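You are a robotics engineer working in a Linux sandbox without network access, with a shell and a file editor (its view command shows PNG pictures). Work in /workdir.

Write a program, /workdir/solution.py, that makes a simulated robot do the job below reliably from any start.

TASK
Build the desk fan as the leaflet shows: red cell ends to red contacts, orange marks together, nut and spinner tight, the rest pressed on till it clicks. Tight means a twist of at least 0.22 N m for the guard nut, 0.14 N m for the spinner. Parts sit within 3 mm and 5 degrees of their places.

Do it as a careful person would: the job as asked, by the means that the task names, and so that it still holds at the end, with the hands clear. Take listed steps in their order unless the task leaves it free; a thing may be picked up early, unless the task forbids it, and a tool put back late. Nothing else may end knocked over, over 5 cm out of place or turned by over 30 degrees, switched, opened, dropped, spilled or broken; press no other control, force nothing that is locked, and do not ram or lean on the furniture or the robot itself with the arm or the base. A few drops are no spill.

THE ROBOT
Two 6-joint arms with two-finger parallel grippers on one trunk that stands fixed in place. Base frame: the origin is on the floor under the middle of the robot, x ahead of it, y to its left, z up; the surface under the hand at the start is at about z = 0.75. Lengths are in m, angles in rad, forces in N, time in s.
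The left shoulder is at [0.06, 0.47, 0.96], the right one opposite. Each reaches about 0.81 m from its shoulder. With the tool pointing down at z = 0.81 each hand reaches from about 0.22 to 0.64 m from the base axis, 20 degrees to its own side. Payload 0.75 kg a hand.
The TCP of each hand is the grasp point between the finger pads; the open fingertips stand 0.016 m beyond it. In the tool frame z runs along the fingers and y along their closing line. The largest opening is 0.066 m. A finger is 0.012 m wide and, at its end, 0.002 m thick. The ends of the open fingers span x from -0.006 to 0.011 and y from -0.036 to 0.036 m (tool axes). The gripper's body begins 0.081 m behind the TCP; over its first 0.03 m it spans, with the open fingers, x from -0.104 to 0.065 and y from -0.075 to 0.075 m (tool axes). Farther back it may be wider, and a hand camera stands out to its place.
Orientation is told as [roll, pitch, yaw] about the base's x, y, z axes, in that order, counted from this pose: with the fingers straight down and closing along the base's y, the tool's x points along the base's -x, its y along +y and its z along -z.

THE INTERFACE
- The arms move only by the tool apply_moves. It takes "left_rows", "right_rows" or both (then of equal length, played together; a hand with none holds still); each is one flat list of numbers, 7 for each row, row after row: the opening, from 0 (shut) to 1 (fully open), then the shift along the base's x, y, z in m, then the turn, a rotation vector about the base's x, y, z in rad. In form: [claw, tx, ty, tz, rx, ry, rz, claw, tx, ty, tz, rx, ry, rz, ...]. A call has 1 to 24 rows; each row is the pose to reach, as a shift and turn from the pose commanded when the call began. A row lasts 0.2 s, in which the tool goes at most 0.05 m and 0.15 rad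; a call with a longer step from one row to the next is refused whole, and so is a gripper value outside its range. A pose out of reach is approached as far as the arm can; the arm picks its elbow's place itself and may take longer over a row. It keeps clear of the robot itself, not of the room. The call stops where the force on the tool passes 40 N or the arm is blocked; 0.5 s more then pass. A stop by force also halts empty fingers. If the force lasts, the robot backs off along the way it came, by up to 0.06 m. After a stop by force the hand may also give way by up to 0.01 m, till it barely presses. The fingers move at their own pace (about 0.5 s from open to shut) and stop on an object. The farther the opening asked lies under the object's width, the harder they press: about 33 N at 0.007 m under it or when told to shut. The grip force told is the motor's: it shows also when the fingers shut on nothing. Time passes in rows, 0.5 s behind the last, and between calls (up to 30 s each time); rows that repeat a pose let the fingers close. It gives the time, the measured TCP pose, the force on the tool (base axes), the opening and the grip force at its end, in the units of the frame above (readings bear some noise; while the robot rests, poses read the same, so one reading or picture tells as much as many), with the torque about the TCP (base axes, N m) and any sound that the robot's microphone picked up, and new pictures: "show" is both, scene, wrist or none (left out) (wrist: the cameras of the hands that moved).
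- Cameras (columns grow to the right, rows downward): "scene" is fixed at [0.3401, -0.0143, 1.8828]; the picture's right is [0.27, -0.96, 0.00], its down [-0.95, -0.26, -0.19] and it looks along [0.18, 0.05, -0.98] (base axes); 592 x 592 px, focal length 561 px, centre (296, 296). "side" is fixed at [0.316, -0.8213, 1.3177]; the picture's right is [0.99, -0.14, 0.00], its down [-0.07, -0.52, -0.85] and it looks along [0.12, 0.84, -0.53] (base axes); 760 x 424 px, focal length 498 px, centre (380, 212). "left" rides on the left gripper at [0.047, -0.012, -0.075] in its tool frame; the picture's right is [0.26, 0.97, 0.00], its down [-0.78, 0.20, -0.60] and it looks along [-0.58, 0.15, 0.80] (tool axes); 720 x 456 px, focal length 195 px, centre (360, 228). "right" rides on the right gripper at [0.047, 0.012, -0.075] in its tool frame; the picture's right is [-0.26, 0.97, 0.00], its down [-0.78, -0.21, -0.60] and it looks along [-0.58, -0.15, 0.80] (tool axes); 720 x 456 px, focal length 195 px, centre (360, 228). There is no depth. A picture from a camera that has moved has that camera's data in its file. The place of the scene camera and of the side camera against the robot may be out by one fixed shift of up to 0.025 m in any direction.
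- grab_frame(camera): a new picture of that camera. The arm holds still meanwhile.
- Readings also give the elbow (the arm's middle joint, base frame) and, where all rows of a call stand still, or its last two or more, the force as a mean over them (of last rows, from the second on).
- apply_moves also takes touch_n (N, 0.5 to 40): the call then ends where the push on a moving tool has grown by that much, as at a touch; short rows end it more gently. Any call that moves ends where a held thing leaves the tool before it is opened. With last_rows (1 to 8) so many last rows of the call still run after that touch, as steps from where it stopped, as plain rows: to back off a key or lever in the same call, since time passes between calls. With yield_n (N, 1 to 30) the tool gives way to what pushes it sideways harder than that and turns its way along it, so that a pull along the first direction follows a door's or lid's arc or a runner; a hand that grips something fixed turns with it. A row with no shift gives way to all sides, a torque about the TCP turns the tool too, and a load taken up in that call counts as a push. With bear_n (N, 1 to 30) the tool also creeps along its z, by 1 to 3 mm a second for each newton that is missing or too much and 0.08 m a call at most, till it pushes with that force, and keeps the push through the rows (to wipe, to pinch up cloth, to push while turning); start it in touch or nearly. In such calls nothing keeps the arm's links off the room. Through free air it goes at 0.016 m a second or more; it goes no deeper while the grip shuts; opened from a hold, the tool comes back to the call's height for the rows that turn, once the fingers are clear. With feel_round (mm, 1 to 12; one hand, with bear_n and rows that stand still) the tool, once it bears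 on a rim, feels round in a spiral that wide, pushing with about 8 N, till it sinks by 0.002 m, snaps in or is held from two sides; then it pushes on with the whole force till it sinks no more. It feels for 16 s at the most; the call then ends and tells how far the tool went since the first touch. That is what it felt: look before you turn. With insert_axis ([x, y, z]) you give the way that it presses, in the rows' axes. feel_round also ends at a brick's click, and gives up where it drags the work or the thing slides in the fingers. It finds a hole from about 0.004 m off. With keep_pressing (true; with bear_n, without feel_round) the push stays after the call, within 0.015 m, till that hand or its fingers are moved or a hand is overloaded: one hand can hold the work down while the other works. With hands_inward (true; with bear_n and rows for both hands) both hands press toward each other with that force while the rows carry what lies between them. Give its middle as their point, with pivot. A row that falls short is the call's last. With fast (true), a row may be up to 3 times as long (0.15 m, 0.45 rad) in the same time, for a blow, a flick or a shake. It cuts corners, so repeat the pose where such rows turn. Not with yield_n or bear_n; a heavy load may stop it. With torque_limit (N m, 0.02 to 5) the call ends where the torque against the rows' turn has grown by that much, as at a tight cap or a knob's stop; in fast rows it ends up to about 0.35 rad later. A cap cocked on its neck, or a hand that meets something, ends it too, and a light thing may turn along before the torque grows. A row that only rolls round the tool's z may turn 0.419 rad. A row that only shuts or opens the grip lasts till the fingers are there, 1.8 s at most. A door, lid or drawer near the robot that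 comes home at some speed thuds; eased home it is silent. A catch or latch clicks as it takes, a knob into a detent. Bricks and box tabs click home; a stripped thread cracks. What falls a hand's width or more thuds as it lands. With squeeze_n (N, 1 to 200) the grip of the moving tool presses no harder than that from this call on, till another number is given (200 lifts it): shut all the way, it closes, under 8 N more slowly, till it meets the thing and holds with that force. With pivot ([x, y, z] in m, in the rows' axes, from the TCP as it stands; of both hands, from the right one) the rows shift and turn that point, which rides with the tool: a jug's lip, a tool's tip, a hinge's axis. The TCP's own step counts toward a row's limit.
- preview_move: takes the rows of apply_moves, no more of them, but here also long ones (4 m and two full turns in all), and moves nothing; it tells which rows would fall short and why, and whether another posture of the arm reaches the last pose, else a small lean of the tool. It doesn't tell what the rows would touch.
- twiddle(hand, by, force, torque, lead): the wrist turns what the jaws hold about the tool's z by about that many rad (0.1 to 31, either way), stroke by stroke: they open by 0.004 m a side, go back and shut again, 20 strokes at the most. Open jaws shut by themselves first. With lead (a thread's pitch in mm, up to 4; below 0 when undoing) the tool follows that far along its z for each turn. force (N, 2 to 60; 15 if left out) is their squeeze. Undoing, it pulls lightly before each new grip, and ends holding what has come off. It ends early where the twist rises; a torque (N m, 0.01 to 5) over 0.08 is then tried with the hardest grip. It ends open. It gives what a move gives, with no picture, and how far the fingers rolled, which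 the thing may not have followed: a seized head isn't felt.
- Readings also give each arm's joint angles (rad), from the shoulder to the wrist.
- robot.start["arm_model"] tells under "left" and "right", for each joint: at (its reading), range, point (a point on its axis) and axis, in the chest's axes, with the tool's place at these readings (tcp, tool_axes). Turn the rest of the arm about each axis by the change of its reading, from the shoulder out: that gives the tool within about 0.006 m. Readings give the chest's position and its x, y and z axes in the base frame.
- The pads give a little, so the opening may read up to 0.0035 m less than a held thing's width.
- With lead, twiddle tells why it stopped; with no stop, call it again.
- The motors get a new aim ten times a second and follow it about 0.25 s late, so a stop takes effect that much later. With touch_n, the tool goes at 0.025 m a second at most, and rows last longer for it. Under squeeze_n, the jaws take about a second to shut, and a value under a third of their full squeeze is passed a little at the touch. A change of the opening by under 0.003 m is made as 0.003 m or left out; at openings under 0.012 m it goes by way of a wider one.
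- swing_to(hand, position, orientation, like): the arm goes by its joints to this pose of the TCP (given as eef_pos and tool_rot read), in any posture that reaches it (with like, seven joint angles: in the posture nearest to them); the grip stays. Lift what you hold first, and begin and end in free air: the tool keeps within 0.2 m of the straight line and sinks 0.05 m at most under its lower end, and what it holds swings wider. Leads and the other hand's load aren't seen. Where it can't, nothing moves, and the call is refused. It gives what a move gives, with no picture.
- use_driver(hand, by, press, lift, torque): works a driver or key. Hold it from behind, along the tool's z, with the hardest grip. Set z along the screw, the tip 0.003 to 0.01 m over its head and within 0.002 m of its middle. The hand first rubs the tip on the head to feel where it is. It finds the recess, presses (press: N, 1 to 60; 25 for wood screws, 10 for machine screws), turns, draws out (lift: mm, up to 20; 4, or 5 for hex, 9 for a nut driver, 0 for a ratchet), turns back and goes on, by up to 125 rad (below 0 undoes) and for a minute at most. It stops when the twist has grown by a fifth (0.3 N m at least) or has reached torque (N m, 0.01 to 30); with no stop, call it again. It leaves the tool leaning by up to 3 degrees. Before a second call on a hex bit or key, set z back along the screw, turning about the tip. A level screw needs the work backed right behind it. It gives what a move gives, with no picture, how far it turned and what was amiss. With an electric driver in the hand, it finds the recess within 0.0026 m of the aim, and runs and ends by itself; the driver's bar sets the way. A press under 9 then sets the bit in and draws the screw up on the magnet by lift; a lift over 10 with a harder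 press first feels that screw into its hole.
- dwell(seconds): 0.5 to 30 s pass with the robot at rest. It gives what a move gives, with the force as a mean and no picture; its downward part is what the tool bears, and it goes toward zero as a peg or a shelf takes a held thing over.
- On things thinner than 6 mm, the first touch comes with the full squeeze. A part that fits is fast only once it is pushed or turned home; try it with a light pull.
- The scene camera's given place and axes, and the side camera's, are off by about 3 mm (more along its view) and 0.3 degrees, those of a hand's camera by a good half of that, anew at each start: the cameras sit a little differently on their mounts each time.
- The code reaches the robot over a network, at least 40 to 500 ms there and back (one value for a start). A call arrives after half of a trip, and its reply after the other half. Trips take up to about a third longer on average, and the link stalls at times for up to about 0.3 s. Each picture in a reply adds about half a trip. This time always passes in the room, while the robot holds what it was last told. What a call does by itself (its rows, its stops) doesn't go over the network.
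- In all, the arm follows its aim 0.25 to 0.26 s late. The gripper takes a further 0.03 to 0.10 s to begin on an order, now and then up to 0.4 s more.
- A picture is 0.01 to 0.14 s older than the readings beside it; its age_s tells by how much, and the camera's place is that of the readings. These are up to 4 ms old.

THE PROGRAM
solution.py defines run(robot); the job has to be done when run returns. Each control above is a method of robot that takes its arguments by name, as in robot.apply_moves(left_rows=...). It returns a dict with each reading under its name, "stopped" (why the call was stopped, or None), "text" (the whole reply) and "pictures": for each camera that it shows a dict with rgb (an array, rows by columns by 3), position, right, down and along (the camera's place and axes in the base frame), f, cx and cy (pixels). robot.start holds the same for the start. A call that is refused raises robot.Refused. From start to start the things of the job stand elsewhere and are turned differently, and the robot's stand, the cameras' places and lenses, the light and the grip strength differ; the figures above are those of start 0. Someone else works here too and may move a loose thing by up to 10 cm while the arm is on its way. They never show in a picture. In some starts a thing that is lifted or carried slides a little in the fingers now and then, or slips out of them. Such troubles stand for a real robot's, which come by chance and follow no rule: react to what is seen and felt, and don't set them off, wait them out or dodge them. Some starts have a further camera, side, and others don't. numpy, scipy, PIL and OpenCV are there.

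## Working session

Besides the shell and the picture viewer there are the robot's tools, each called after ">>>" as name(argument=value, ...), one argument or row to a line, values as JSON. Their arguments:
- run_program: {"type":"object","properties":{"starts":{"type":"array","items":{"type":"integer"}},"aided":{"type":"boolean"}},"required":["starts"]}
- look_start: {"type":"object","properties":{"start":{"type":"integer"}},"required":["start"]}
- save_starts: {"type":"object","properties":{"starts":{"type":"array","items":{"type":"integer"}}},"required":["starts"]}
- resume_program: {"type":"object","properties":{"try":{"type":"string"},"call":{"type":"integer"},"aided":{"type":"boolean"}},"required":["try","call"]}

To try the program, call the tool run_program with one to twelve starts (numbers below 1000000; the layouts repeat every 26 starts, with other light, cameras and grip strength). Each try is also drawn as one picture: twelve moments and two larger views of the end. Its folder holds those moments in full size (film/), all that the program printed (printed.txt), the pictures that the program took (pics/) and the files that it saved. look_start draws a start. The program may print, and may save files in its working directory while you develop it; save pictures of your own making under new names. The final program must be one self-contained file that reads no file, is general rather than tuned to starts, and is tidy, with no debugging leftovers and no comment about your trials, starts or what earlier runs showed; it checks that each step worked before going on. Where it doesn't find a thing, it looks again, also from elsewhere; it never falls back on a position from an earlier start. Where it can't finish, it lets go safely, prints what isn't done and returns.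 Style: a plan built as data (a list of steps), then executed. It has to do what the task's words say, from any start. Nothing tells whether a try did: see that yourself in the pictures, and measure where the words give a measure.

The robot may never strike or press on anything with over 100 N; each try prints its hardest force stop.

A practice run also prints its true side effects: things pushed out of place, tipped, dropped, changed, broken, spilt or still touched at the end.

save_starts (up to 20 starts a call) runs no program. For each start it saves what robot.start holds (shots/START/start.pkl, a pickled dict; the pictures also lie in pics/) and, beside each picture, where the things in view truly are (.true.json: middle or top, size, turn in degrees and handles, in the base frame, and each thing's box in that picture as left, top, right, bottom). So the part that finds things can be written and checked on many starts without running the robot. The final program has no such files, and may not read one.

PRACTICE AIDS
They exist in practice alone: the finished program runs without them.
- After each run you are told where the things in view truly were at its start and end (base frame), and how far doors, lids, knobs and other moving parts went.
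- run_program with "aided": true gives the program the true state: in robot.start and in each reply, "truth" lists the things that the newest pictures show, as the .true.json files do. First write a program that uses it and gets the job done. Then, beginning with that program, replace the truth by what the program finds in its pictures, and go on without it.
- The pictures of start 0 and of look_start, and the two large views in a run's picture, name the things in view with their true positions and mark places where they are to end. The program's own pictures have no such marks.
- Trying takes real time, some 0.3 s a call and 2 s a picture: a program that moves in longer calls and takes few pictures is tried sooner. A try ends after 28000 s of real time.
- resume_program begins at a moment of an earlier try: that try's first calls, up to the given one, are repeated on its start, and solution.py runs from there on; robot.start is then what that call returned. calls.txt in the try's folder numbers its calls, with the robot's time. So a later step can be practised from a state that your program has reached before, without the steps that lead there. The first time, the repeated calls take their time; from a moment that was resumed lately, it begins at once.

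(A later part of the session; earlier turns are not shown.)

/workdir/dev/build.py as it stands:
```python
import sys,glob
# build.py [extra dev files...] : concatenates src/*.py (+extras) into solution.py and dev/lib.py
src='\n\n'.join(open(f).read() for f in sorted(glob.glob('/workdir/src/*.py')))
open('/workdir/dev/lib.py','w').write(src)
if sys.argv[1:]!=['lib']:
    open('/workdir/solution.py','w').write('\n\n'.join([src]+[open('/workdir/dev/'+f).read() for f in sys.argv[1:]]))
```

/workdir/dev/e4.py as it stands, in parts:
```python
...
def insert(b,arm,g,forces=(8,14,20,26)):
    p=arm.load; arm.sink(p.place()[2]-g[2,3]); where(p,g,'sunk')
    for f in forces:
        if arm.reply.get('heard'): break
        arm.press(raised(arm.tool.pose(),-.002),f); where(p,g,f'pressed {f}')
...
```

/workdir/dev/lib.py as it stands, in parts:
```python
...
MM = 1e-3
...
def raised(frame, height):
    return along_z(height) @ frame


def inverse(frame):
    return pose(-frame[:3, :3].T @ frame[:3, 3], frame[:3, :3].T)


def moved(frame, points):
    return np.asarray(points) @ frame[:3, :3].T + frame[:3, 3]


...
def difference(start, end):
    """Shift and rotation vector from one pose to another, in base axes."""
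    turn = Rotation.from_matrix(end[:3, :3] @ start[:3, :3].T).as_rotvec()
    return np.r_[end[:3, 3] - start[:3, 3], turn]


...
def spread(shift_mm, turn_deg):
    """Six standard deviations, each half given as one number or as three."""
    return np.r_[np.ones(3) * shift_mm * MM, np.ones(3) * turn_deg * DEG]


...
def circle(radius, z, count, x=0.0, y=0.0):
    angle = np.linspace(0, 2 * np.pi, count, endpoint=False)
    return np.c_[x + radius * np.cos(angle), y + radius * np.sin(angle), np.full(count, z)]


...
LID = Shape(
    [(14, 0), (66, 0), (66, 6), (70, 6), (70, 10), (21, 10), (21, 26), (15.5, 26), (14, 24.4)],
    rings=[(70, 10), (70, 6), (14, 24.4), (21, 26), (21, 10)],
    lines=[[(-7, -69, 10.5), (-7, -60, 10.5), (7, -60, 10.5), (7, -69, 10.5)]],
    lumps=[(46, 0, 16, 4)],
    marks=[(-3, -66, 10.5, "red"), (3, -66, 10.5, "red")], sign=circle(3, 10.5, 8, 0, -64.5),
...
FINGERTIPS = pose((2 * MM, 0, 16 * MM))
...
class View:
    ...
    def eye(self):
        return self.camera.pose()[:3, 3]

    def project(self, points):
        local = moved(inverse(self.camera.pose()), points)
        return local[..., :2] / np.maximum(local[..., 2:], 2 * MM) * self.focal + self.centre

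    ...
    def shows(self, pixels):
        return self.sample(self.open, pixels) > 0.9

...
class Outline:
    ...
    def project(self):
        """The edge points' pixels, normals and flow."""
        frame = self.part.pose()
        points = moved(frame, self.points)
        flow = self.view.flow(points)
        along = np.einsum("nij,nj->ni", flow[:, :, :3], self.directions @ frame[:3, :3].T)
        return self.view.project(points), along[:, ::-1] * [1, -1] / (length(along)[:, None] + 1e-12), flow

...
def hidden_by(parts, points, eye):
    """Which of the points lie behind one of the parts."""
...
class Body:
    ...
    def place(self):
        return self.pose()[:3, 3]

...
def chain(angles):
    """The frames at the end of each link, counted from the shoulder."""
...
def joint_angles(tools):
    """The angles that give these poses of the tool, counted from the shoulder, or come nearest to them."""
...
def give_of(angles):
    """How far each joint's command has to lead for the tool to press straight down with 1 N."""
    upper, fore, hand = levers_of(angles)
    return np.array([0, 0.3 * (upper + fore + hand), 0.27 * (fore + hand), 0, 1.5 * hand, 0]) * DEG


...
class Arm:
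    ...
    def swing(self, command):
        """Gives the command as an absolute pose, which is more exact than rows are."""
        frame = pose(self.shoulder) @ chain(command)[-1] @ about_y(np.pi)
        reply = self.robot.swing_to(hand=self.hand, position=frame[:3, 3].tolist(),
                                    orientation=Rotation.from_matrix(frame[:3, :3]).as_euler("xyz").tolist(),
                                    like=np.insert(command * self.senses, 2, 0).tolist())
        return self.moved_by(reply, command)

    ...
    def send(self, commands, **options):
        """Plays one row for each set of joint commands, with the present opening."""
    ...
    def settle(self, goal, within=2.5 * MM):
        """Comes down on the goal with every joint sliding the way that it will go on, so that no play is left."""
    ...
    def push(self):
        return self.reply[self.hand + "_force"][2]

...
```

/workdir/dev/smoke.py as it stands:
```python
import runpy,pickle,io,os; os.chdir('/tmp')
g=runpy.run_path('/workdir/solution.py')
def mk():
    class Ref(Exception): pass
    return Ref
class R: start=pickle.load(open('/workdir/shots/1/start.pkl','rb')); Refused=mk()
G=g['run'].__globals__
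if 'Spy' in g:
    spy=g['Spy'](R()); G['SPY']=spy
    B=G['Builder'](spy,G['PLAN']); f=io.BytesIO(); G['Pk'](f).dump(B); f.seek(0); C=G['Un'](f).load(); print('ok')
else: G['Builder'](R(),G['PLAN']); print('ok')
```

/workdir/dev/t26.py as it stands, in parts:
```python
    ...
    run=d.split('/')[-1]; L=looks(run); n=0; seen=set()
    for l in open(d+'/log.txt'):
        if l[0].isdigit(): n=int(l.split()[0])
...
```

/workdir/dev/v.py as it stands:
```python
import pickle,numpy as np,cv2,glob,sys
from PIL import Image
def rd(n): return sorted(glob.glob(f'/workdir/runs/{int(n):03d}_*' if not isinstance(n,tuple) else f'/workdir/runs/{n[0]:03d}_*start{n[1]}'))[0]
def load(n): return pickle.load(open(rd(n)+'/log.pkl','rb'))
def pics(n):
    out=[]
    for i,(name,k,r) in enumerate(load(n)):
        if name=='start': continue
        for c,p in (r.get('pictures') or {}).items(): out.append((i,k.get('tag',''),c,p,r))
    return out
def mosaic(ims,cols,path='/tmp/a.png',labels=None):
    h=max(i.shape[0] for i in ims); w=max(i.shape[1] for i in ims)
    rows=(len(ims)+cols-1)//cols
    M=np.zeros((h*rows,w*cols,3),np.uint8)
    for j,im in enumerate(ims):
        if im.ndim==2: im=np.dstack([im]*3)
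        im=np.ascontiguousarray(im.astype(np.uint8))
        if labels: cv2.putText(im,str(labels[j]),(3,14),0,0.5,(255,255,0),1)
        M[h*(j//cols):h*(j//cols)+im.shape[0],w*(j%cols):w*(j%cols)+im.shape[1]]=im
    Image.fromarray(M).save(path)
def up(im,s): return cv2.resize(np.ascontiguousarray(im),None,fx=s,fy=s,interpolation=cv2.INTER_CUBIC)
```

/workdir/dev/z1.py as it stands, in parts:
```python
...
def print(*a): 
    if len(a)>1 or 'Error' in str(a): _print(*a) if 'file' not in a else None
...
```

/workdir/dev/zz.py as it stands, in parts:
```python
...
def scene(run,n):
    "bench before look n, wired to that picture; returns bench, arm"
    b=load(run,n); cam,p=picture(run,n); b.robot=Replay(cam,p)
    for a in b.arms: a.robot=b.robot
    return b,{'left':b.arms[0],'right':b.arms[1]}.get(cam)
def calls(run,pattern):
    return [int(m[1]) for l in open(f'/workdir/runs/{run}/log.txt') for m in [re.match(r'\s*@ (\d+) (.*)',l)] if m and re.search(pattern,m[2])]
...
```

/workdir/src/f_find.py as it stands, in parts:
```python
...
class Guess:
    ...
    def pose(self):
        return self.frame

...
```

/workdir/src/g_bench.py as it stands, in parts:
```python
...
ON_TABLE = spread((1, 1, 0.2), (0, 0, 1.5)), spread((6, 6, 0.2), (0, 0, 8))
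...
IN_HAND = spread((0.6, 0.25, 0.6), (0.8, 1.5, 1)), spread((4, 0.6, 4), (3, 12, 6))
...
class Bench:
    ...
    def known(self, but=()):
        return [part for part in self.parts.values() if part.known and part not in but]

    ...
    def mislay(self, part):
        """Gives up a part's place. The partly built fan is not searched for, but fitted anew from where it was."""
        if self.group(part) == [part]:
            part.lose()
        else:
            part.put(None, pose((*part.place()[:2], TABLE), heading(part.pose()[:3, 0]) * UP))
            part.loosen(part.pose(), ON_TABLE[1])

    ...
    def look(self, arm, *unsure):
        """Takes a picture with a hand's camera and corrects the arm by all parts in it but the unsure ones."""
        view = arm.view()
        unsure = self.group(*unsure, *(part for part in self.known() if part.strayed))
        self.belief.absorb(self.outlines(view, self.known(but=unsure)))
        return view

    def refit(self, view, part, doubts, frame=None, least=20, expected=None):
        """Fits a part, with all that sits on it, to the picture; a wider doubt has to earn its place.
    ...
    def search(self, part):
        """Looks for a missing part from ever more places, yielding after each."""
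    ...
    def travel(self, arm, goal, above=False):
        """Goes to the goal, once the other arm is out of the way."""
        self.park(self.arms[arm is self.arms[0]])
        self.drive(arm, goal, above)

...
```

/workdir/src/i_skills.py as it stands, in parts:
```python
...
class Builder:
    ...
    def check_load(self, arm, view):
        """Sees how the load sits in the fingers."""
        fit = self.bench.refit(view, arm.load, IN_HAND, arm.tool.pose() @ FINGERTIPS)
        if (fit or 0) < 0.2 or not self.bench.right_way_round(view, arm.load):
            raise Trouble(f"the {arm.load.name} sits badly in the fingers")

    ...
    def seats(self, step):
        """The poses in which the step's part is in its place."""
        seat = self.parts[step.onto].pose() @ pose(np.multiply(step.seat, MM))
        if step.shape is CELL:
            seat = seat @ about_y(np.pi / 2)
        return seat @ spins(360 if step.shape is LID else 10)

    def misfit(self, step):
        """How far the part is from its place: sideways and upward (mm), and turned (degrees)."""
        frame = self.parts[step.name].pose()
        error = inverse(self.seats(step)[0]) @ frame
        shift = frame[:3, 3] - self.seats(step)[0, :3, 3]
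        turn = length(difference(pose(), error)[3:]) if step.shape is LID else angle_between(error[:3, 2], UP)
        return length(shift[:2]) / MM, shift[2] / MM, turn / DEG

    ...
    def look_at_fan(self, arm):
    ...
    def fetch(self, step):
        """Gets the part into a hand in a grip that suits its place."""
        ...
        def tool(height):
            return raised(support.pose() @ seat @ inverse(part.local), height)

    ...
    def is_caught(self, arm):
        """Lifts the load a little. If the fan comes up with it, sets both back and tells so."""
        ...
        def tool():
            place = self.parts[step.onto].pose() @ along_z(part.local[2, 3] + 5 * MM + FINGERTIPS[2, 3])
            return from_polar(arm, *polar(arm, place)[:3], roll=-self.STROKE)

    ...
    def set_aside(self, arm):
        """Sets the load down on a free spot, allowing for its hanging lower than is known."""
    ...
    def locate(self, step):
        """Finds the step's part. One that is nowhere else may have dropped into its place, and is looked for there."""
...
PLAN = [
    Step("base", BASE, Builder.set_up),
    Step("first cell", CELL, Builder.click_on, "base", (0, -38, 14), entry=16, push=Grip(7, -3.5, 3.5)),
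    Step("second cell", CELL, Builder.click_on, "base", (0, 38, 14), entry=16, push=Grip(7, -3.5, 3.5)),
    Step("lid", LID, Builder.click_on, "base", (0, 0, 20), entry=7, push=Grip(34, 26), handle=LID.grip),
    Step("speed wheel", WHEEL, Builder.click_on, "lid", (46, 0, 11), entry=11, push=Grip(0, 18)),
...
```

```bash
cd /workdir && python - <<'E'
import sys,cv2; sys.path.insert(0,'dev')
from v import mosaic
L=[(168,231),(168,237),(168,315),(168,321),(168,350),(168,359),(163,683),(163,689),(166,144),(166,150),(170,91),(170,97)]
ims=[cv2.imread(f'runs/045_start{s}/v{n:04d}.jpg')[...,::-1][370:720,530:920] for s,n in L]
mosaic(ims,4,labels=[str(x) for x in L])
E
dev/R 045_start168 315 322 | cut -c1-200; dev/R 045_start168 350 360 | cut -c1-200;  dev/R 045_start166 144 151 | cut -c1-200
```

```text
 # tool moved [0. 0.4 -0.1 -0. -0. -0. ]
 # refit wheel 0.69 46 [0. -0. -0.3 -0.2 0.1 0. ] vs truth [3.8 4.7 -0. ]
 # refit base 0.88 168 [-0.2 -1. -0. -0. -0. 0.1] vs truth [3.5 4.6 0.1]
 @ 315 hover err [0.3 0.2 -0.1] [(0,-16.0)]
 # look 315 base:84 lid:89 wheel:69 column:56 deep:57 spinner:71
316 swing_to -> p=[279.9,-34.8,833.2] F=[0.7,2.4,4.2] Mz=-0.06 w=21.1 g=32.8 
317 swing_to -> p=[276,-36.4,825.2] F=[0.2,3.8,4.9] Mz=0.08 w=21.1 g=33.1 
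318 swing_to -> p=[271.8,-37.6,817.2] F=[1.4,2.2,4.3] Mz=0.06 w=21.1 g=32.8 
 # settled [-0. 0.4 0.3 0.2 0.1 0. ]
319 swing_to -> p=[272,-37.1,810.8] F=[0.1,-0.9,17.1] Mz=0.0 w=21.1 g=32.6 
320 swing_to -> p=[274.5,-36.9,805.9] F=[-0.5,-4.1,21.8] Mz=0.02 w=19.5 g=33.1 
 # tool moved [-0.1 0.7 0.3 -0. -0. -0. ]
 @ 321 refit wheel 0.75 43 [-3.3 -1.2 3. -6.8 19.1 0.2] vs truth [0.8 4. 4.4]
 # look 321 base:80 lid:77 wheel:75 deep:56 spinner:67
322 r=(2,[0,6.1,7.7,44.4,2.3,-1.2,-0.1]) -> p=[274.9,-36,821.3] F=[0.9,0.6,-7.9] Mz=0.06 w=19.5 g=33.5 
 @ 322 TROUBLE the speed wheel does not go on
 # tool moved [-0.6 0.8 0.3 0. -0.1 0.3]
 # refit wheel 0.51 44 [0.1 -0.1 -0.3 -0. 0.1 -0. ] vs truth [4.2 2.8 -0.4]
 # refit base 0.76 203 [-1.1 -1.5 0. -0. 0. -0.6] vs truth [3.5 4.3 0.1]
 @ 350 hover err [0.9 -1.3 -0.5] [(0,-133.0)]
 # look 350 base:26 lid:80 wheel:51 prop:61 spinner:68
351 swing_to -> p=[276.5,-38.7,833.8] F=[1.1,3.2,4.4] Mz=-0.05 w=21.1 g=33.0 
352 swing_to -> p=[271.7,-39.9,825.7] F=[1.3,2.2,5.1] Mz=0.0 w=21.1 g=33.4 
353 swing_to -> p=[268.3,-40.8,816.6] F=[0.5,2.4,4.2] Mz=0.06 w=21.1 g=32.9 
354 swing_to -> p=[277.2,-40.1,834.3] F=[-0.9,-0.3,-7.6] Mz=-0.02 w=21.1 g=33.3 
355 swing_to -> p=[273.4,-40.6,825.3] F=[2.1,2.8,3.8] Mz=0.0 w=21.1 g=33.3 
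356 swing_to -> p=[268.9,-41.9,817.2] F=[2.3,2.5,4.2] Mz=0.07 w=21.1 g=32.8 
 # settled [0.2 0.1 0. 0. -0.1 0.1]
357 swing_to -> p=[268.3,-41.1,811] F=[-0.2,-1.3,19] Mz=0.03 w=21.1 g=32.5 
358 swing_to -> p=[267.3,-39.8,806.7] F=[-2.2,-4.5,22.8] Mz=0.04 w=21.1 g=32.7 
 # tool moved [-0.2 -0.1 0.2 0. -0.1 -0. ]
 @ 359 refit wheel 0.54 40 [1.2 -1.6 5.1 -15.3 -11.6 -0.2] vs truth [5.7 2.1 5. ]
 # look 359 lid:65 wheel:54 prop:57 spinner:62
360 r=(2,[0,3.9,7.1,44.4,2.1,-1,0.1]) -> p=[268.1,-38.8,823] F=[1.2,3.9,-6.2] Mz=0.01 w=20.7 g=33.2 
 @ 360 TROUBLE the speed wheel does not go on
 # tool moved [1.1 0. -0.5 -0. -0.2 0. ]
 # refit lid 0.7 228 [-0.1 -0.1 -0.1 0.1 0.1 -0.3] vs truth [-6.9 -2.1 0.3]
 @ 144 refit base None 0 [0. 0. 0. 0. 0. 0.] vs truth [-7.1 -0.9 0.1]
 @ 144 hover err [0.2 -1.1 0.2] [(0,-30.0)]
 # look 144 lid:70 column:62 prop:45 spinner:71
145 swing_to -> p=[308.6,-24.2,824.1] F=[3.2,-5.2,-5.3] Mz=-0.12 w=39.7 g=31.3 
146 swing_to -> p=[307.5,-21,812.3] F=[1.2,-2.1,3.2] Mz=-0.06 w=39.7 g=32.0 
147 swing_to -> p=[306.3,-17,802.8] F=[-0.6,1.6,2] Mz=0.05 w=39.7 g=31.6 
 # settled [-0.4 0.3 -1. 0.3 -0. -0.1]
148 swing_to -> p=[306.4,-16.9,795.2] F=[0.1,0.8,5.8] Mz=-0.17 w=39.7 g=31.3 
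149 swing_to -> p=[306.7,-17.4,795] F=[2,-1.9,7.1] Mz=-0.22 w=39.7 g=31.4 
 # tool moved [1.3 -0.2 -0.3 -0.2 -0.1 0.1]
 # refit lid 0.71 228 [-0. 0. -0. -0. -0. 0.] vs truth [-6.8 -1.4 0. ]
 @ 150 TROUBLE the lid sits badly in the fingers
 # look 150 lid:71 column:59 prop:48
151 l=(3,[0,0,0,0,0,0,0]) -> p=[306.4,-17.5,795] F=[1.4,-1.2,8] Mz=-0.18 w=39.7 g=30.9 
```

View /tmp/a.png

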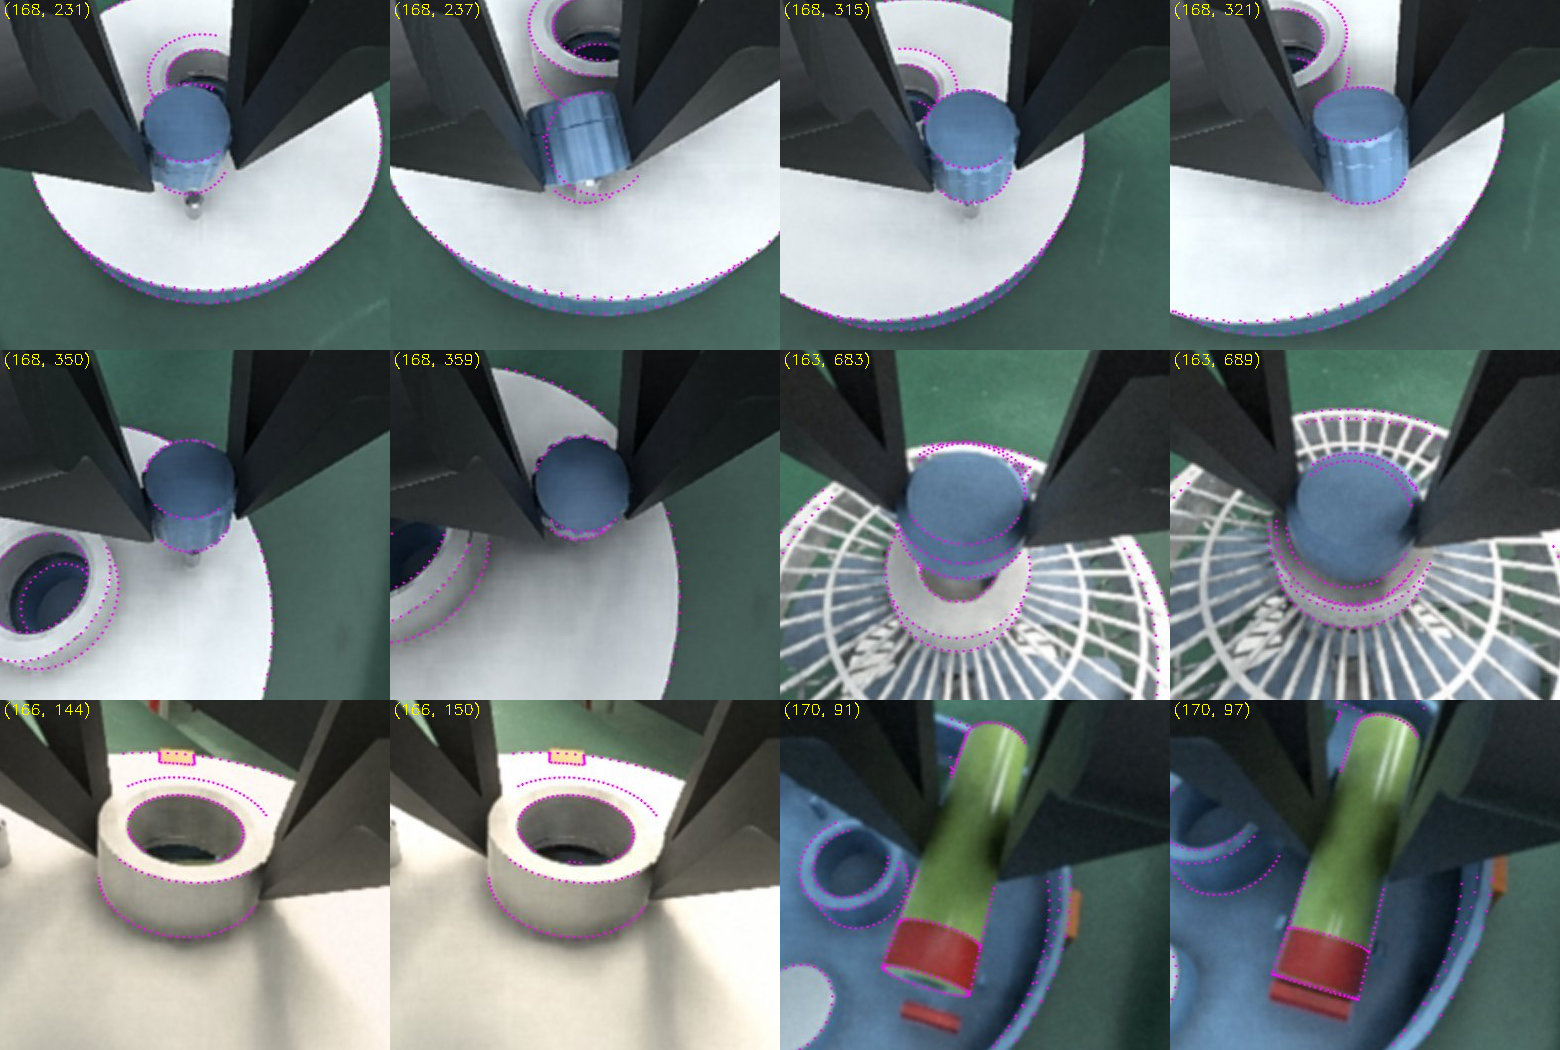

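```bash
cd /workdir && python dev/build.py z0.py >/dev/null; cd dev && cat > t29.py <<'E'
from zz import *
import os
ims=[];lab=[]
for d in sorted(glob.glob('/workdir/runs/04[45]_*')):
    run=os.path.basename(d); 
    w=calls(run,'== speed wheel'); 
    if not w: continue
    n=[c for c in calls(run,'hover err') if c>w[0] and c<calls(run,'== column')[0]]
    for k in n[:3]:
        b,arm=scene(run,k); 
        view=b.look(arm,b.parts['base'],arm.load); b.refit(view,arm.load,IN_HAND,arm.tool.pose()@FINGERTIPS); b.refit(view,b.parts['base'],ON_TABLE,least=70)
        lid=b.parts['lid']; c=np.round(view.project(moved(lid.pose(),np.array([46,0,15])*MM))).astype(int); h=14;s=7
        im=cv2.resize(np.clip(view.image[c[1]-h:c[1]+h,c[0]-h:c[0]+h],0,255).astype(np.uint8),None,fx=s,fy=s,interpolation=cv2.INTER_CUBIC)
        for z in (10,21):
            for q in (view.project(moved(lid.pose(),circle(3,z,12,46,0)*MM))-c+h+.5)*s-.5: cv2.circle(im,tuple(np.round(q*8).astype(int)),8,(255,0,255),-1,cv2.LINE_AA,3)
        pts=moved(lid.pose(),LID.sign); vis=(view.shows(view.project(pts))&~hidden_by(b.known(),pts,view.eye())).sum()
        ims.append(im[::-1,::-1].copy()); lab.append(f'{run[-3:]} {k} v{vis}')
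mosaic(ims,7,labels=lab)
E
python t29.py
```

```text
(no output)
```

View /tmp/a.png

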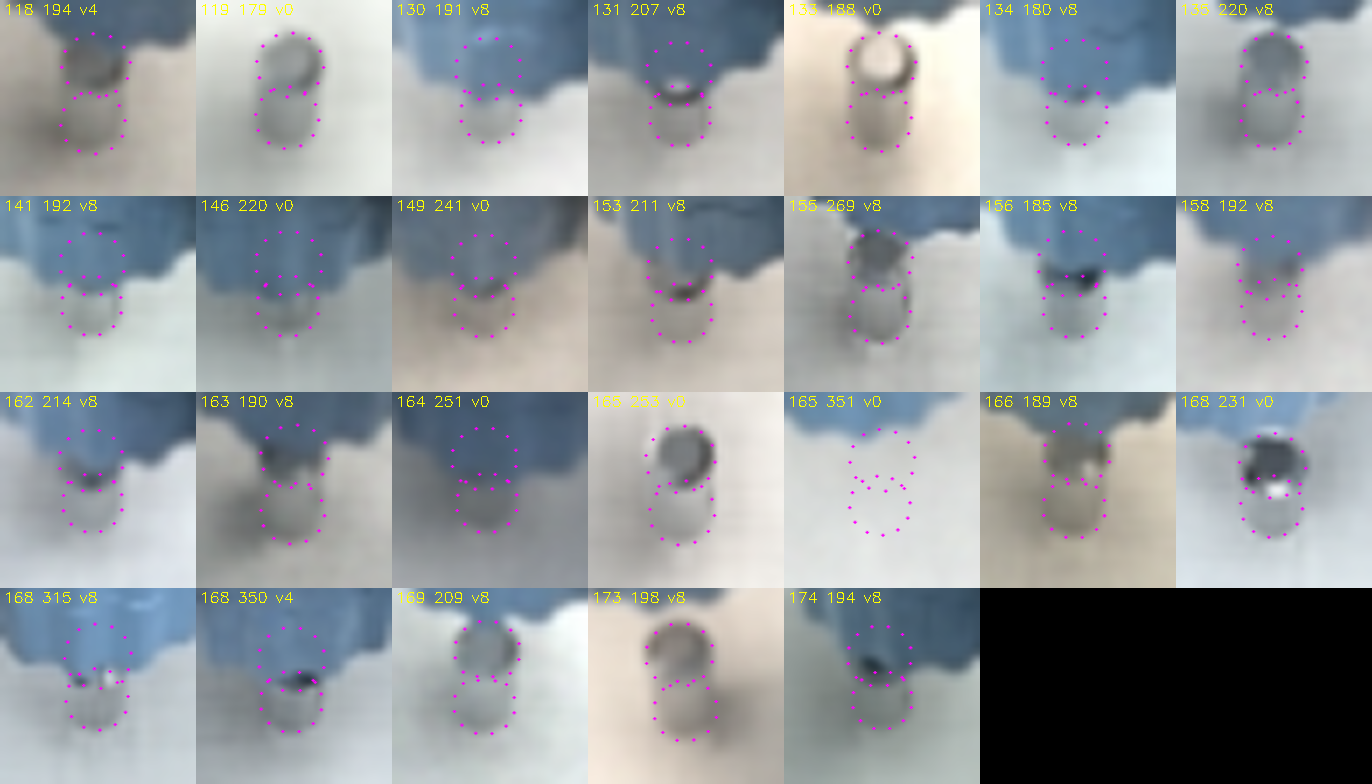

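```bash
cd /workdir && cat > dev/ins.py <<'E'
# ins.py part runs... : one line per sink of a part onto its seat
import sys,re,glob,numpy as np
np.set_printoptions(precision=1,suppress=True)
name=sys.argv[1]
for r in sys.argv[2:]:
  for d in sorted(glob.glob(f'/workdir/runs/{r}_*')):
    L=open(d+'/log.txt').read().split('\n'); on=False; st=0; take=''
    for l in L:
        if '==' in l and '@' in l: on=name in l
        if not on: continue
        if ' take ' in l: take=l.split()[4]+' '+l.split('>')[1]
        if 'hover err' in l: hv=l.split('hover err')[1]; st=1; P=[]
        m=re.search(r'p=(\[.*?\]) F=(\[.*?\])',l)
        if st==1 and m: p0=np.array(eval(m[1]))
        if st==1 and 'settled' in l: se=np.array(l.split('[')[1][:-1].split(),float); st=2
        elif st==2 and m: P.append(f'{np.array(eval(m[1]))-p0} F{eval(m[2])[2]:.0f}')
        elif st==2 and 'tool moved' in l: tm=np.array(l.split('[')[1][:-1].split(),float)
        elif st==2 and 'refit' in l:
            rf=np.array(l.split('[')[1].split(']')[0].split(),float)
            print(d[-12:-9],d[-3:],take,re.sub(r' +',' ',f'{hv} se{se[:2]} {" ".join(P)} tm{tm[:2]} rf{rf[2:5]}').replace('[ ','[').replace(' ]',']')); st=0
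E
python dev/ins.py wheel 042 043 044 045
```

```text
044 118 l  61/8/1/4  [0.3 -0.5 0.2] [(0, 168.0)] se[0. 0.5] [0. -0.7 -11.7] F5 [0.2 -1. -12.8] F7 tm[-0.1 0.7] rf[0.1 -0.1 0.1]
044 119 l  54/7/4/31  [0.6 -0.9 -0.5] [(1, 118.0)] se[0.4 -0.2] [-0.3 -0.8 -5.] F16 [-0.4 -2. -5.7] F23 tm[0.7 -0.3] rf[0. 2.8 -0.]
044 130 l  53/0/0/13  [0.3 -1. -1.1] [(0, -6.0)] se[0. -0.2] [0.8 -0.5 -6.] F13 [0.3 -0.1 -13.7] F14 tm[-0.3 -0.7] rf[0.2 0.7 0.3]
044 131 l  53/0/0/16  [0.3 -1. 0.1] [(1, -99.0)] se[0.1 -0.2] [0.2 -0.8 -6.2] F14 [0.3 -0.9 -11.9] F16 tm[-0. -0.3] rf[-0.1 1.2 0.5]
044 133 l  54/5/6/53  [-0.1 -1.4 -0.6] [(0, 116.0)] se[0.6 0.] [-0.2 -0.2 -13.9] F4 tm[-0.7 -0.9] rf[-0.1 0. -0.]
044 134 l  54/0/0/14  [-0.1 -0.3 -0.9] [(1, -11.0)] se[0.1 0.3] [-0.3 -0.4 -13.] F5 tm[0.5 0.] rf[0. 0.3 0.1]
044 135 l  58/8/0/-2  [-0.1 0.2 0.2] [(0, 115.0)] se[0.2 0.8] [0. -0.8 -12.] F5 [0.1 -1. -12.9] F8 tm[0. 0.3] rf[-0.1 0. 0.1]
044 141 l  55/0/0/9  [0.3 0. -0.9] [(0, -105.0)] se[0.3 -0.4] [-0.8 -0.2 -14.1] F4 tm[0.3 0.5] rf[-0. 0.4 0.]
044 146 l  55/0/0/-19  [0.8 -0.1 0.5] [(0, -67.0)] se[0.6 0.3] [-0.6 -0.7 -13.4] F6 tm[-0. 0.4] rf[-0.3 0.3 0.5]
044 149 l  53/0/0/-9  [0.2 0. -0.2] [(0, 103.0)] se[-0.1 0.4] [0.2 0. -13.] F4 tm[0.2 0.2] rf[-0.4 0.3 0.3]
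044 153 l  54/0/0/-1  [-0. -0.5 0.1] [(1, -19.0)] se[0. -0.1] [0.2 -1.3 -6.4] F14 [0.9 -3. -8.4] F17 tm[0.6 0.3] rf[0.8 0.6 0.1]
044 155 l  59/8/0/3  [0.1 -0.9 -0.5] [(0, 60.0)] se[-0.5 0.6] [0. -0.6 -12.] F5 [0.1 -0.7 -12.3] F6 tm[-0.1 0.6] rf[0. -0.3 -0.]
045 156 l  53/0/0/23  [0.1 -1.2 -0.6] [(0, -23.0)] se[0.6 -0.2] [-0.5 0.6 -14.1] F4 tm[-0. -0.4] rf[-0.1 0.4 -0.3]
045 158 l  53/0/0/20  [0.1 0.4 -0.7] [(1, -163.0)] se[0.6 0.5] [-0.5 -1.5 -11.1] F4 [-0.9 -1.3 -13.1] F6 tm[0.3 0.6] rf[-0. 0.1 0.]
045 162 l  53/0/0/1  [0.6 -1.5 -0.6] [(1, 143.0)] se[0.2 -0.4] [0.8 -0.6 -5.8] F15 [1.1 -3.1 -8.2] F16 tm[0.2 -0.3] rf[0.5 0.9 0.4]
045 163 l  60/8/0/-4  [0.7 -0. 0.2] [(1, -132.0)] se[-0.2 -0.] [0.8 0.6 -12.] F4 [0.7 0.6 -12.5] F7 tm[-0.3 -0.3] rf[0.1 0.1 0.1]
045 164 l  53/0/0/-17  [1.4 0. -0.3] [(1, -70.0)] se[0.6 -0.] [1.2 -0.6 -6.3] F12 [3.2 -2.2 -10.5] F16 tm[0.4 -0.5] rf[0.1 0.3 0.3]
045 165 l  57/8/2/12  [0.8 -0.7 -0.] [(1, 108.0)] se[-0.7 0.] [1.6 -1. -6.] F15 [2.4 -2.5 -10.] F20 tm[-0.7 -0.4] rf[0.8 13.7 2.9]
045 165 r  47/0/0/-38  [1.4 0.2 -0.2] [(2, -178.0)] se[-0.3 0.3] [-0.1 -0.4 -12.8] F5 tm[0.1 0.8] rf[-0.4 -0.7 0.2]
045 166 l  58/8/0/-2  [0.6 0.3 -0.1] [(0, -101.0)] se[0.2 -0.3] [-0.3 0.3 -12.8] F4 tm[0.5 0.3] rf[-0.1 0.1 -0.1]
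045 168 r  49/0/0/2  [0.6 -1.6 4.8] [(6, -38.0)] se[0.3 0.3] [1.6 3.5 -2.6] F18 [3.7 6.6 -12.1] F15 tm[0.1 0.7] rf[8. 16.4 -5.2]
045 168 r  48/0/0/40  [0.3 0.2 -0.1] [(0, -16.0)] se[-0. 0.4] [0.2 0.5 -6.4] F17 [2.7 0.7 -11.3] F22 tm[-0.1 0.7] rf[3. -6.8 19.1]
045 168 r  48/0/0/110  [0.9 -1.3 -0.5] [(0, -133.0)] se[0.2 0.1] [-0.6 0.8 -6.2] F19 [-1.6 2.1 -10.5] F23 tm[-0.2 -0.1] rf[5.1 -15.3 -11.6]
045 168 r  48/0/0/-39  [0.6 -0.1 -0.8] [(1, 22.0)] se[-0.4 -0.3] [0.6 0.3 -12.9] F5 tm[-0.7 0.7] rf[-0.1 -0.7 -0.]
045 169 l  59/8/1/5  [0.7 -1. -0.1] [(0, 32.0)] se[-0.4 0.2] [-0.1 -0.4 -12.3] F4 [0. -0.3 -13.3] F6 tm[0.9 -0.4] rf[0.2 0.1 0.1]
045 173 r  51/-2/-8/-104  [-0.5 -0.5 0.1] [(1, 20.0)] se[0.8 -0.2] [-0.3 -0.1 -13.4] F8 tm[-1. -0.] rf[0. -0.2 0.2]
045 174 l  55/0/0/2  [0.5 0.5 0.3] [(1, -85.0)] se[0.4 0.1] [0.2 -0.2 -13.2] F4 tm[-0.4 0.3] rf[-0.2 0.1 0.]
```

```bash
cd /workdir && cat > dev/z3.py <<'E'
# ---- wheel insertion trials
def trial(s,step):
    part,support=s.parts[step.name],s.parts[step.onto]
    arm=None
    for k,(dx,dy) in enumerate([(0,0),(1.5,0),(-1.5,0),(0,1.5),(0,-1.5),(2.5,0),(-2.5,0),(0,2.5),(0,-2.5)]):
      for mode in 'BD':
        if arm is None: arm,seat=s.fetch(step); held=part.local
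        def tool(h): return pose((dx*MM,dy*MM,h*MM))@support.pose()@seat@inverse(part.local)
        s.bench.travel(arm,tool(37)); s.look_at_fan(arm)
        arm.settle(tool(14),within=.7*MM)
        s.look_at_fan(arm); e0=(part.place()-s.seats(step)[0,:3,3])*1e3
        H=[]; rec=lambda:H.append('%.1f(%.0f)'%(s.misfit(step)[1],arm.push()))
        arm.swing(joint_angles(raised(chain(arm.command)[-1],-7*MM))); rec()
        c=chain(arm.command)[-1]; g=give_of(arm.joints.angles)
        if mode=='B':
            arm.send([arm.command+4*g]*3); rec()
        if mode=='D':
            arm.send([joint_angles(pose(p)@c)+3*g for p in [*circle(3*MM,0,6),*circle(4.5*MM,0,8),(0,0,0),(0,0,0)]]); rec()
        if s.misfit(step)[1]<7.5:
            arm.swing(joint_angles(raised(chain(arm.command)[-1],-(s.misfit(step)[1]-2)*MM))); rec()
        s.check_load(arm,s.bench.look(arm,s.base,part))
        print(mode,dx,dy,e0,*H,np.array(s.misfit(step)),arm.sounds)
        if s.is_caught(arm): print('caught'); raise SystemError
        if (abs(difference(held,part.local))>spread(3,5)).any():
            s.set_aside(arm); s.bench.mislay(part); s.locate(step); arm=None
    raise SystemError
object.__setattr__(PLAN[4],'action',trial)
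E
python dev/build.py z0.py z3.py; python dev/smoke.py; grep -h "== speed" runs/045_start1{68,65,62}/log.txt
```

```text
ok
  @ 199 == speed wheel t=318
  @ 240 == speed wheel t=375
  @ 201 == speed wheel t=372
```

>>> resume_program(
  try="045_start168",
  call=201,
  aided=true,
)

```text
start 168: the program ran to its end; ended at 324 s after 0 calls; force stops 0; side effects: none; picture: runs/046_start168/film.png
truly, at the start (base frame, m): desk fan base middle [0.509, 0.013, 0.763], turned -89.0 degrees; deep guard middle [0.644, 0.206, 0.772], turned 76.0 degrees; propeller middle [0.679, -0.409, 0.761], turned 104.0 degrees; battery cell middle [0.397, -0.191, 0.759], turned -111.0 degrees; battery cell middle [0.432, 0.301, 0.762], turned -40.0 degrees; base lid middle [0.715, 0.404, 0.763], turned -90.0 degrees; speed wheel middle [0.373, 0.442, 0.759], turned 13.0 degrees; column middle [0.334, -0.036, 0.793], turned -26.0 degrees; motor pod middle [0.383, 0.118, 0.8], turned 81.0 degrees; guard nut middle [0.464, -0.189, 0.758], turned -106.0 degrees; spinner middle [0.471, -0.347, 0.758], turned -40.0 degrees; domed guard middle [0.611, -0.165, 0.771], turned -101.0 degrees; hub cap middle [0.309, 0.293, 0.759], turned -130.0 degrees; cell rest middle [0.445, 0.259, 0.754], turned -112.0 degrees; cell rest middle [0.463, 0.14, 0.754], turned -90.0 degrees
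truly, at the end (base frame, m): desk fan base middle [0.311, -0.012, 0.763], turned -140.0 degrees; deep guard middle [0.644, 0.206, 0.772], turned 76.0 degrees; propeller middle [0.679, -0.409, 0.761], turned 104.0 degrees; battery cell middle [0.336, -0.041, 0.764], turned -139.0 degrees; battery cell middle [0.287, 0.016, 0.764], turned -140.0 degrees; base lid middle [0.311, -0.012, 0.783], turned -139.0 degrees; speed wheel middle [0.373, 0.442, 0.759], turned 13.0 degrees; column middle [0.311, -0.279, 0.793], turned -43.0 degrees; motor pod middle [0.361, 0.172, 0.8], turned 78.0 degrees; guard nut middle [0.464, -0.189, 0.758], turned -106.0 degrees; spinner middle [0.471, -0.347, 0.758], turned -40.0 degrees; domed guard middle [0.611, -0.165, 0.771], turned -101.0 degrees; hub cap middle [0.309, 0.293, 0.759], turned -130.0 degrees; cell rest middle [0.444, 0.259, 0.754], turned -112.0 degrees; cell rest middle [0.463, 0.14, 0.754], turned -90.0 degrees
restored /workdir/runs/041_start114/ck_320.90_0.3468_0.0566.pkl column 0.034600000000000054
.py", line 2055, in finish
    except self.troubles as trouble:
           ^^^^^^^^^^^^^
AttributeError: 'Builder' object has no attribute 'troubles'

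calls 211 sim 324.3 wall 0 cpu 0
```

>>> resume_program(
  try="045_start168",
  call=199,
  aided=true,
)

```text
start 168: the program ran to its end; ended at 642 s after 271 calls; force stops 0; side effects: none; picture: runs/047_start168/film.png
truly, at the start (base frame, m): desk fan base middle [0.509, 0.013, 0.763], turned -89.0 degrees; deep guard middle [0.644, 0.206, 0.772], turned 76.0 degrees; propeller middle [0.679, -0.409, 0.761], turned 104.0 degrees; battery cell middle [0.397, -0.191, 0.759], turned -111.0 degrees; battery cell middle [0.432, 0.301, 0.762], turned -40.0 degrees; base lid middle [0.715, 0.404, 0.763], turned -90.0 degrees; speed wheel middle [0.373, 0.442, 0.759], turned 13.0 degrees; column middle [0.334, -0.036, 0.793], turned -26.0 degrees; motor pod middle [0.383, 0.118, 0.8], turned 81.0 degrees; guard nut middle [0.464, -0.189, 0.758], turned -106.0 degrees; spinner middle [0.471, -0.347, 0.758], turned -40.0 degrees; domed guard middle [0.611, -0.165, 0.771], turned -101.0 degrees; hub cap middle [0.309, 0.293, 0.759], turned -130.0 degrees; cell rest middle [0.445, 0.259, 0.754], turned -112.0 degrees; cell rest middle [0.463, 0.14, 0.754], turned -90.0 degrees
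truly, at the end (base frame, m): desk fan base middle [0.304, 0.003, 0.763], turned -150.0 degrees; deep guard middle [0.644, 0.206, 0.772], turned 76.0 degrees; propeller middle [0.679, -0.409, 0.761], turned 104.0 degrees; battery cell middle [0.323, -0.031, 0.764], turned -150.0 degrees; battery cell middle [0.286, 0.034, 0.764], turned -150.0 degrees; base lid middle [0.304, 0.003, 0.783], turned -150.0 degrees; speed wheel middle [0.386, 0.375, 0.759], turned 3.0 degrees; column middle [0.311, -0.279, 0.793], turned -43.0 degrees; motor pod middle [0.361, 0.172, 0.8], turned 78.0 degrees; guard nut middle [0.464, -0.189, 0.758], turned -106.0 degrees; spinner middle [0.471, -0.347, 0.758], turned -40.0 degrees; domed guard middle [0.611, -0.165, 0.771], turned -101.0 degrees; hub cap middle [0.309, 0.293, 0.759], turned -130.0 degrees
restored /workdir/runs/045_start168/ck_318.20_0.3094_0.0586.pkl speed wheel 0.0001999999999999849
B 0 0 [-0.1  0.1 14. ] 6.8(4) 0.2(5) 0.2(4) [2.2 0.1 1.3] ['snap']
D 0 0 [-0.4 -0.4 12.9] 9.1(10) -0.5(8) -0.4(4) [ 2.2 -0.3  2. ] ['snap']
B 1.5 0 [ 0.8  0.2 11.4] 9.6(10) 9.1(14) [0.9 9.1 2.5] ['snap']
D 1.5 0 [ 1.7 -0.6 13.9] 10.2(9) 9.7(13) [3.1 9.7 2.4] ['snap']
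B -1.5 0 [-1.5 -0.8 14. ] 8.5(5) 0.1(5) 0.1(4) [ 2.8 -0.1  1. ] ['snap']
D -1.5 0 [-1.5 -0.8 13.1] 8.6(10) -0.2(7) -0.1(5) [ 2.5 -0.1  1.2] ['snap']
B 0 1.5 [-0.9  0.9 13.8] 8.5(9) -0.4(5) -0.4(3) [ 3.8 -0.3  1. ] ['snap']
D 0 1.5 [-0.5  0.6 14.1] 9.7(9) -0.2(8) -0.2(6) [ 4.5 -0.1  1.4] ['snap']
B 0 -1.5 [-0.7 -1.9 12.1] 10.6(11) 10.5(16) [ 2.2 10.6  0.1] ['snap']
D 0 -1.5 [-0.6 -1.9 13.4] 10.8(11) 10.7(15) [ 4.2 10.4  0.4] ['snap']
B 2.5 0 [ 2.  -0.7 12.9] 10.4(11) 10.4(16) [ 2.4 10.3  0.5] ['snap']
D 2.5 0 [ 2.1 -0.4 12.1] 10.4(11) 10.2(15) [ 3.5 10.2  0.4] ['snap']
B -2.5 0 [-3.1 -0.7 13.6] 9.5(7) 9.2(15) [1.9 9.  0.1] ['snap']
D -2.5 0 [-3.2 -0.5 13.5] 9.4(8) -0.0(5) 0.1(3) [ 4.7 -0.   1. ] ['snap']
B 0 2.5 [-0.8  1.6 12.9] 8.9(9) 8.8(14) [1.1 8.7 0.4] ['snap']
D 0 2.5 [-0.   1.7 12.9] 8.9(8) -0.2(6) -0.1(4) [ 4.8 -0.1  1.1] ['snap']
B 0 -2.5 [-0.1 -2.8 13.9] 11.1(10) 11.0(15) [ 3.3 10.8  0.3] ['snap']
D 0 -2.5 [-0.  -2.9 14.2] 10.8(11) 10.5(14) [ 5.6 10.5  0.6] ['snap']
Not done: speed wheel, column, motor pod, deep guard, guard nut, propeller, spinner, domed guard, hub cap
043, in carry_out
    step.action(self, step)
    ~~~~~~~~~~~^^^^^^^^^^^^
  File "solution.py", line 2270, in trial
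    raise SystemError
SystemError

calls 470 sim 641.8 wall 517 cpu 22
```

```bash
cd /workdir && for p in "first cell" "second cell" lid column pod "deep" nut propeller spinner domed cap; do python dev/ins.py "$p" 044 045 > /tmp/o; echo "== $p n=$(wc -l < /tmp/o) blocked: $(grep -cE '\] F(1[2-9]|[2-4][0-9]) \[' /tmp/o)"; grep -E '\] F(1[2-9]|[2-4][0-9]) \[' /tmp/o | head -5; done
```

```text
== first cell n=25 blocked: 4
044 119 l  50/0/0/-94  [-0.6 0.3 -0.3] [(2, -151.0)] se[0.3 -0.] [0.2 0. -13.8] F12 [0. 0. -18.9] F13 tm[0.3 0.1] rf[-0.4 0.4 -0.7]
044 133 l  50/1/-8/-81  [-0.1 -0.2 -0.4] [(1, -161.0)] se[-0.3 0.1] [0.5 -0.6 -15.4] F12 [0.6 -0.8 -15.9] F17 tm[-0. 0.3] rf[-0.4 0.1 -0.4]
044 153 l  50/-1/8/96  [-0.1 -0.3 -0.2] [(1, -160.0)] se[0.1 -0.1] [-1.7 -0.5 -13.8] F12 [-1.5 -0.6 -14.7] F16 tm[1. -0.8] rf[0.2 0.5 -1.3]
045 170 l  55/0/0/13  [0. -1. -0.3] [(1, -81.0)] se[-0.2 -0.3] [-0.3 0. -12.9] F12 [-0.1 -0.4 -13.2] F20 tm[-0. -0.7] rf[1.3 -6. -1.]
== second cell n=24 blocked: 1
044 149 l  50/0/0/74  [-0.1 0. -0.9] [(1, 40.0)] se[-0.3 -0.2] [-0.1 -0.5 -14.3] F12 [0. -0.7 -14.8] F17 tm[0.8 0.] rf[0.7 0.6 -0.7]
== lid n=25 blocked: 0
== column n=22 blocked: 0
== pod n=23 blocked: 1
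045 166 r  52/0/0/0  [-0.2 -0.8 5.1] [(2, 96.0)] se[-0.4 -0.3] [1.3 1.4 -9.] F12 [1.5 1.5 -9.2] F18 tm[-0.6 -0.4] rf[-0. -0.3 0.2]
== deep n=23 blocked: 0
== nut n=23 blocked: 0
== propeller n=23 blocked: 0
== spinner n=23 blocked: 0
== domed n=25 blocked: 4
044 119 r  51/16/-2/-5  [-3.2 10.3 1.2] [(1, -42.0)] se[-0.2 -0.] [0.7 0.7 -4.4] F13 [0.8 1.7 -4.8] F16 tm[-0.3 -0.3] rf[0.1 -2.4 0.4]
044 119 r  51/16/-2/-5  [-3.5 10.7 0.3] [(0, -42.0)] se[0. 0.2] [0.9 1. -4.1] F12 [0.8 1.7 -4.1] F16 tm[-0.4 -0.3] rf[0. -2.4 0.6]
044 119 r  51/16/-2/-5  [-2. 9.8 -0.6] [(0, -42.0)] se[-0.8 0.2] [1.7 1.5 -4.5] F14 [1.8 2.9 -4.7] F16 tm[-0.5 -0.5] rf[0.1 -2.4 0.6]
044 119 r  52/7/5/35  [-0.3 0.7 0.9] [(1, -83.0)] se[0.7 0.] [0.4 0.2 -4.1] F12 [-0.9 2.5 -7.7] F9 tm[-0.4 -0.1] rf[0.4 -1.2 -0.3]
== cap n=24 blocked: 4
044 141 l  57/16/-1/-3  [0.3 1.3 0.6] [(0, 146.0)] se[-0.2 0.1] [0.4 -1.2 -9.7] F13 [0.2 -0.9 -9.4] F5 tm[0.2 0.6] rf[-0. 0.2 0.3]
045 162 l  54/8/0/-3  [0. 0.2 1.] [(0, 15.0)] se[-0.1 -0.] [0.4 -0.2 -10.5] F13 [0.6 -0.3 -10.5] F12 tm[0.1 -0.6] rf[-0.2 0.5 0.5]
045 165 l  55/8/0/2  [0.8 0. 0.5] [(0, 71.0)] se[0.4 0.2] [0.5 -0.3 -9.6] F12 [0.7 -0.5 -9.6] F10 tm[-0.5 -0.4] rf[-0. 0.3 0.1]
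045 168 l  58/24/1/3  [-0.7 1. 1.6] [(0, -105.0)] se[0.4 0.5] [0.9 -1.9 -3.9] F12 [0.3 -1.1 -8.1] F11 tm[0. -0.6] rf[-0.4 0.8 0.3]
```

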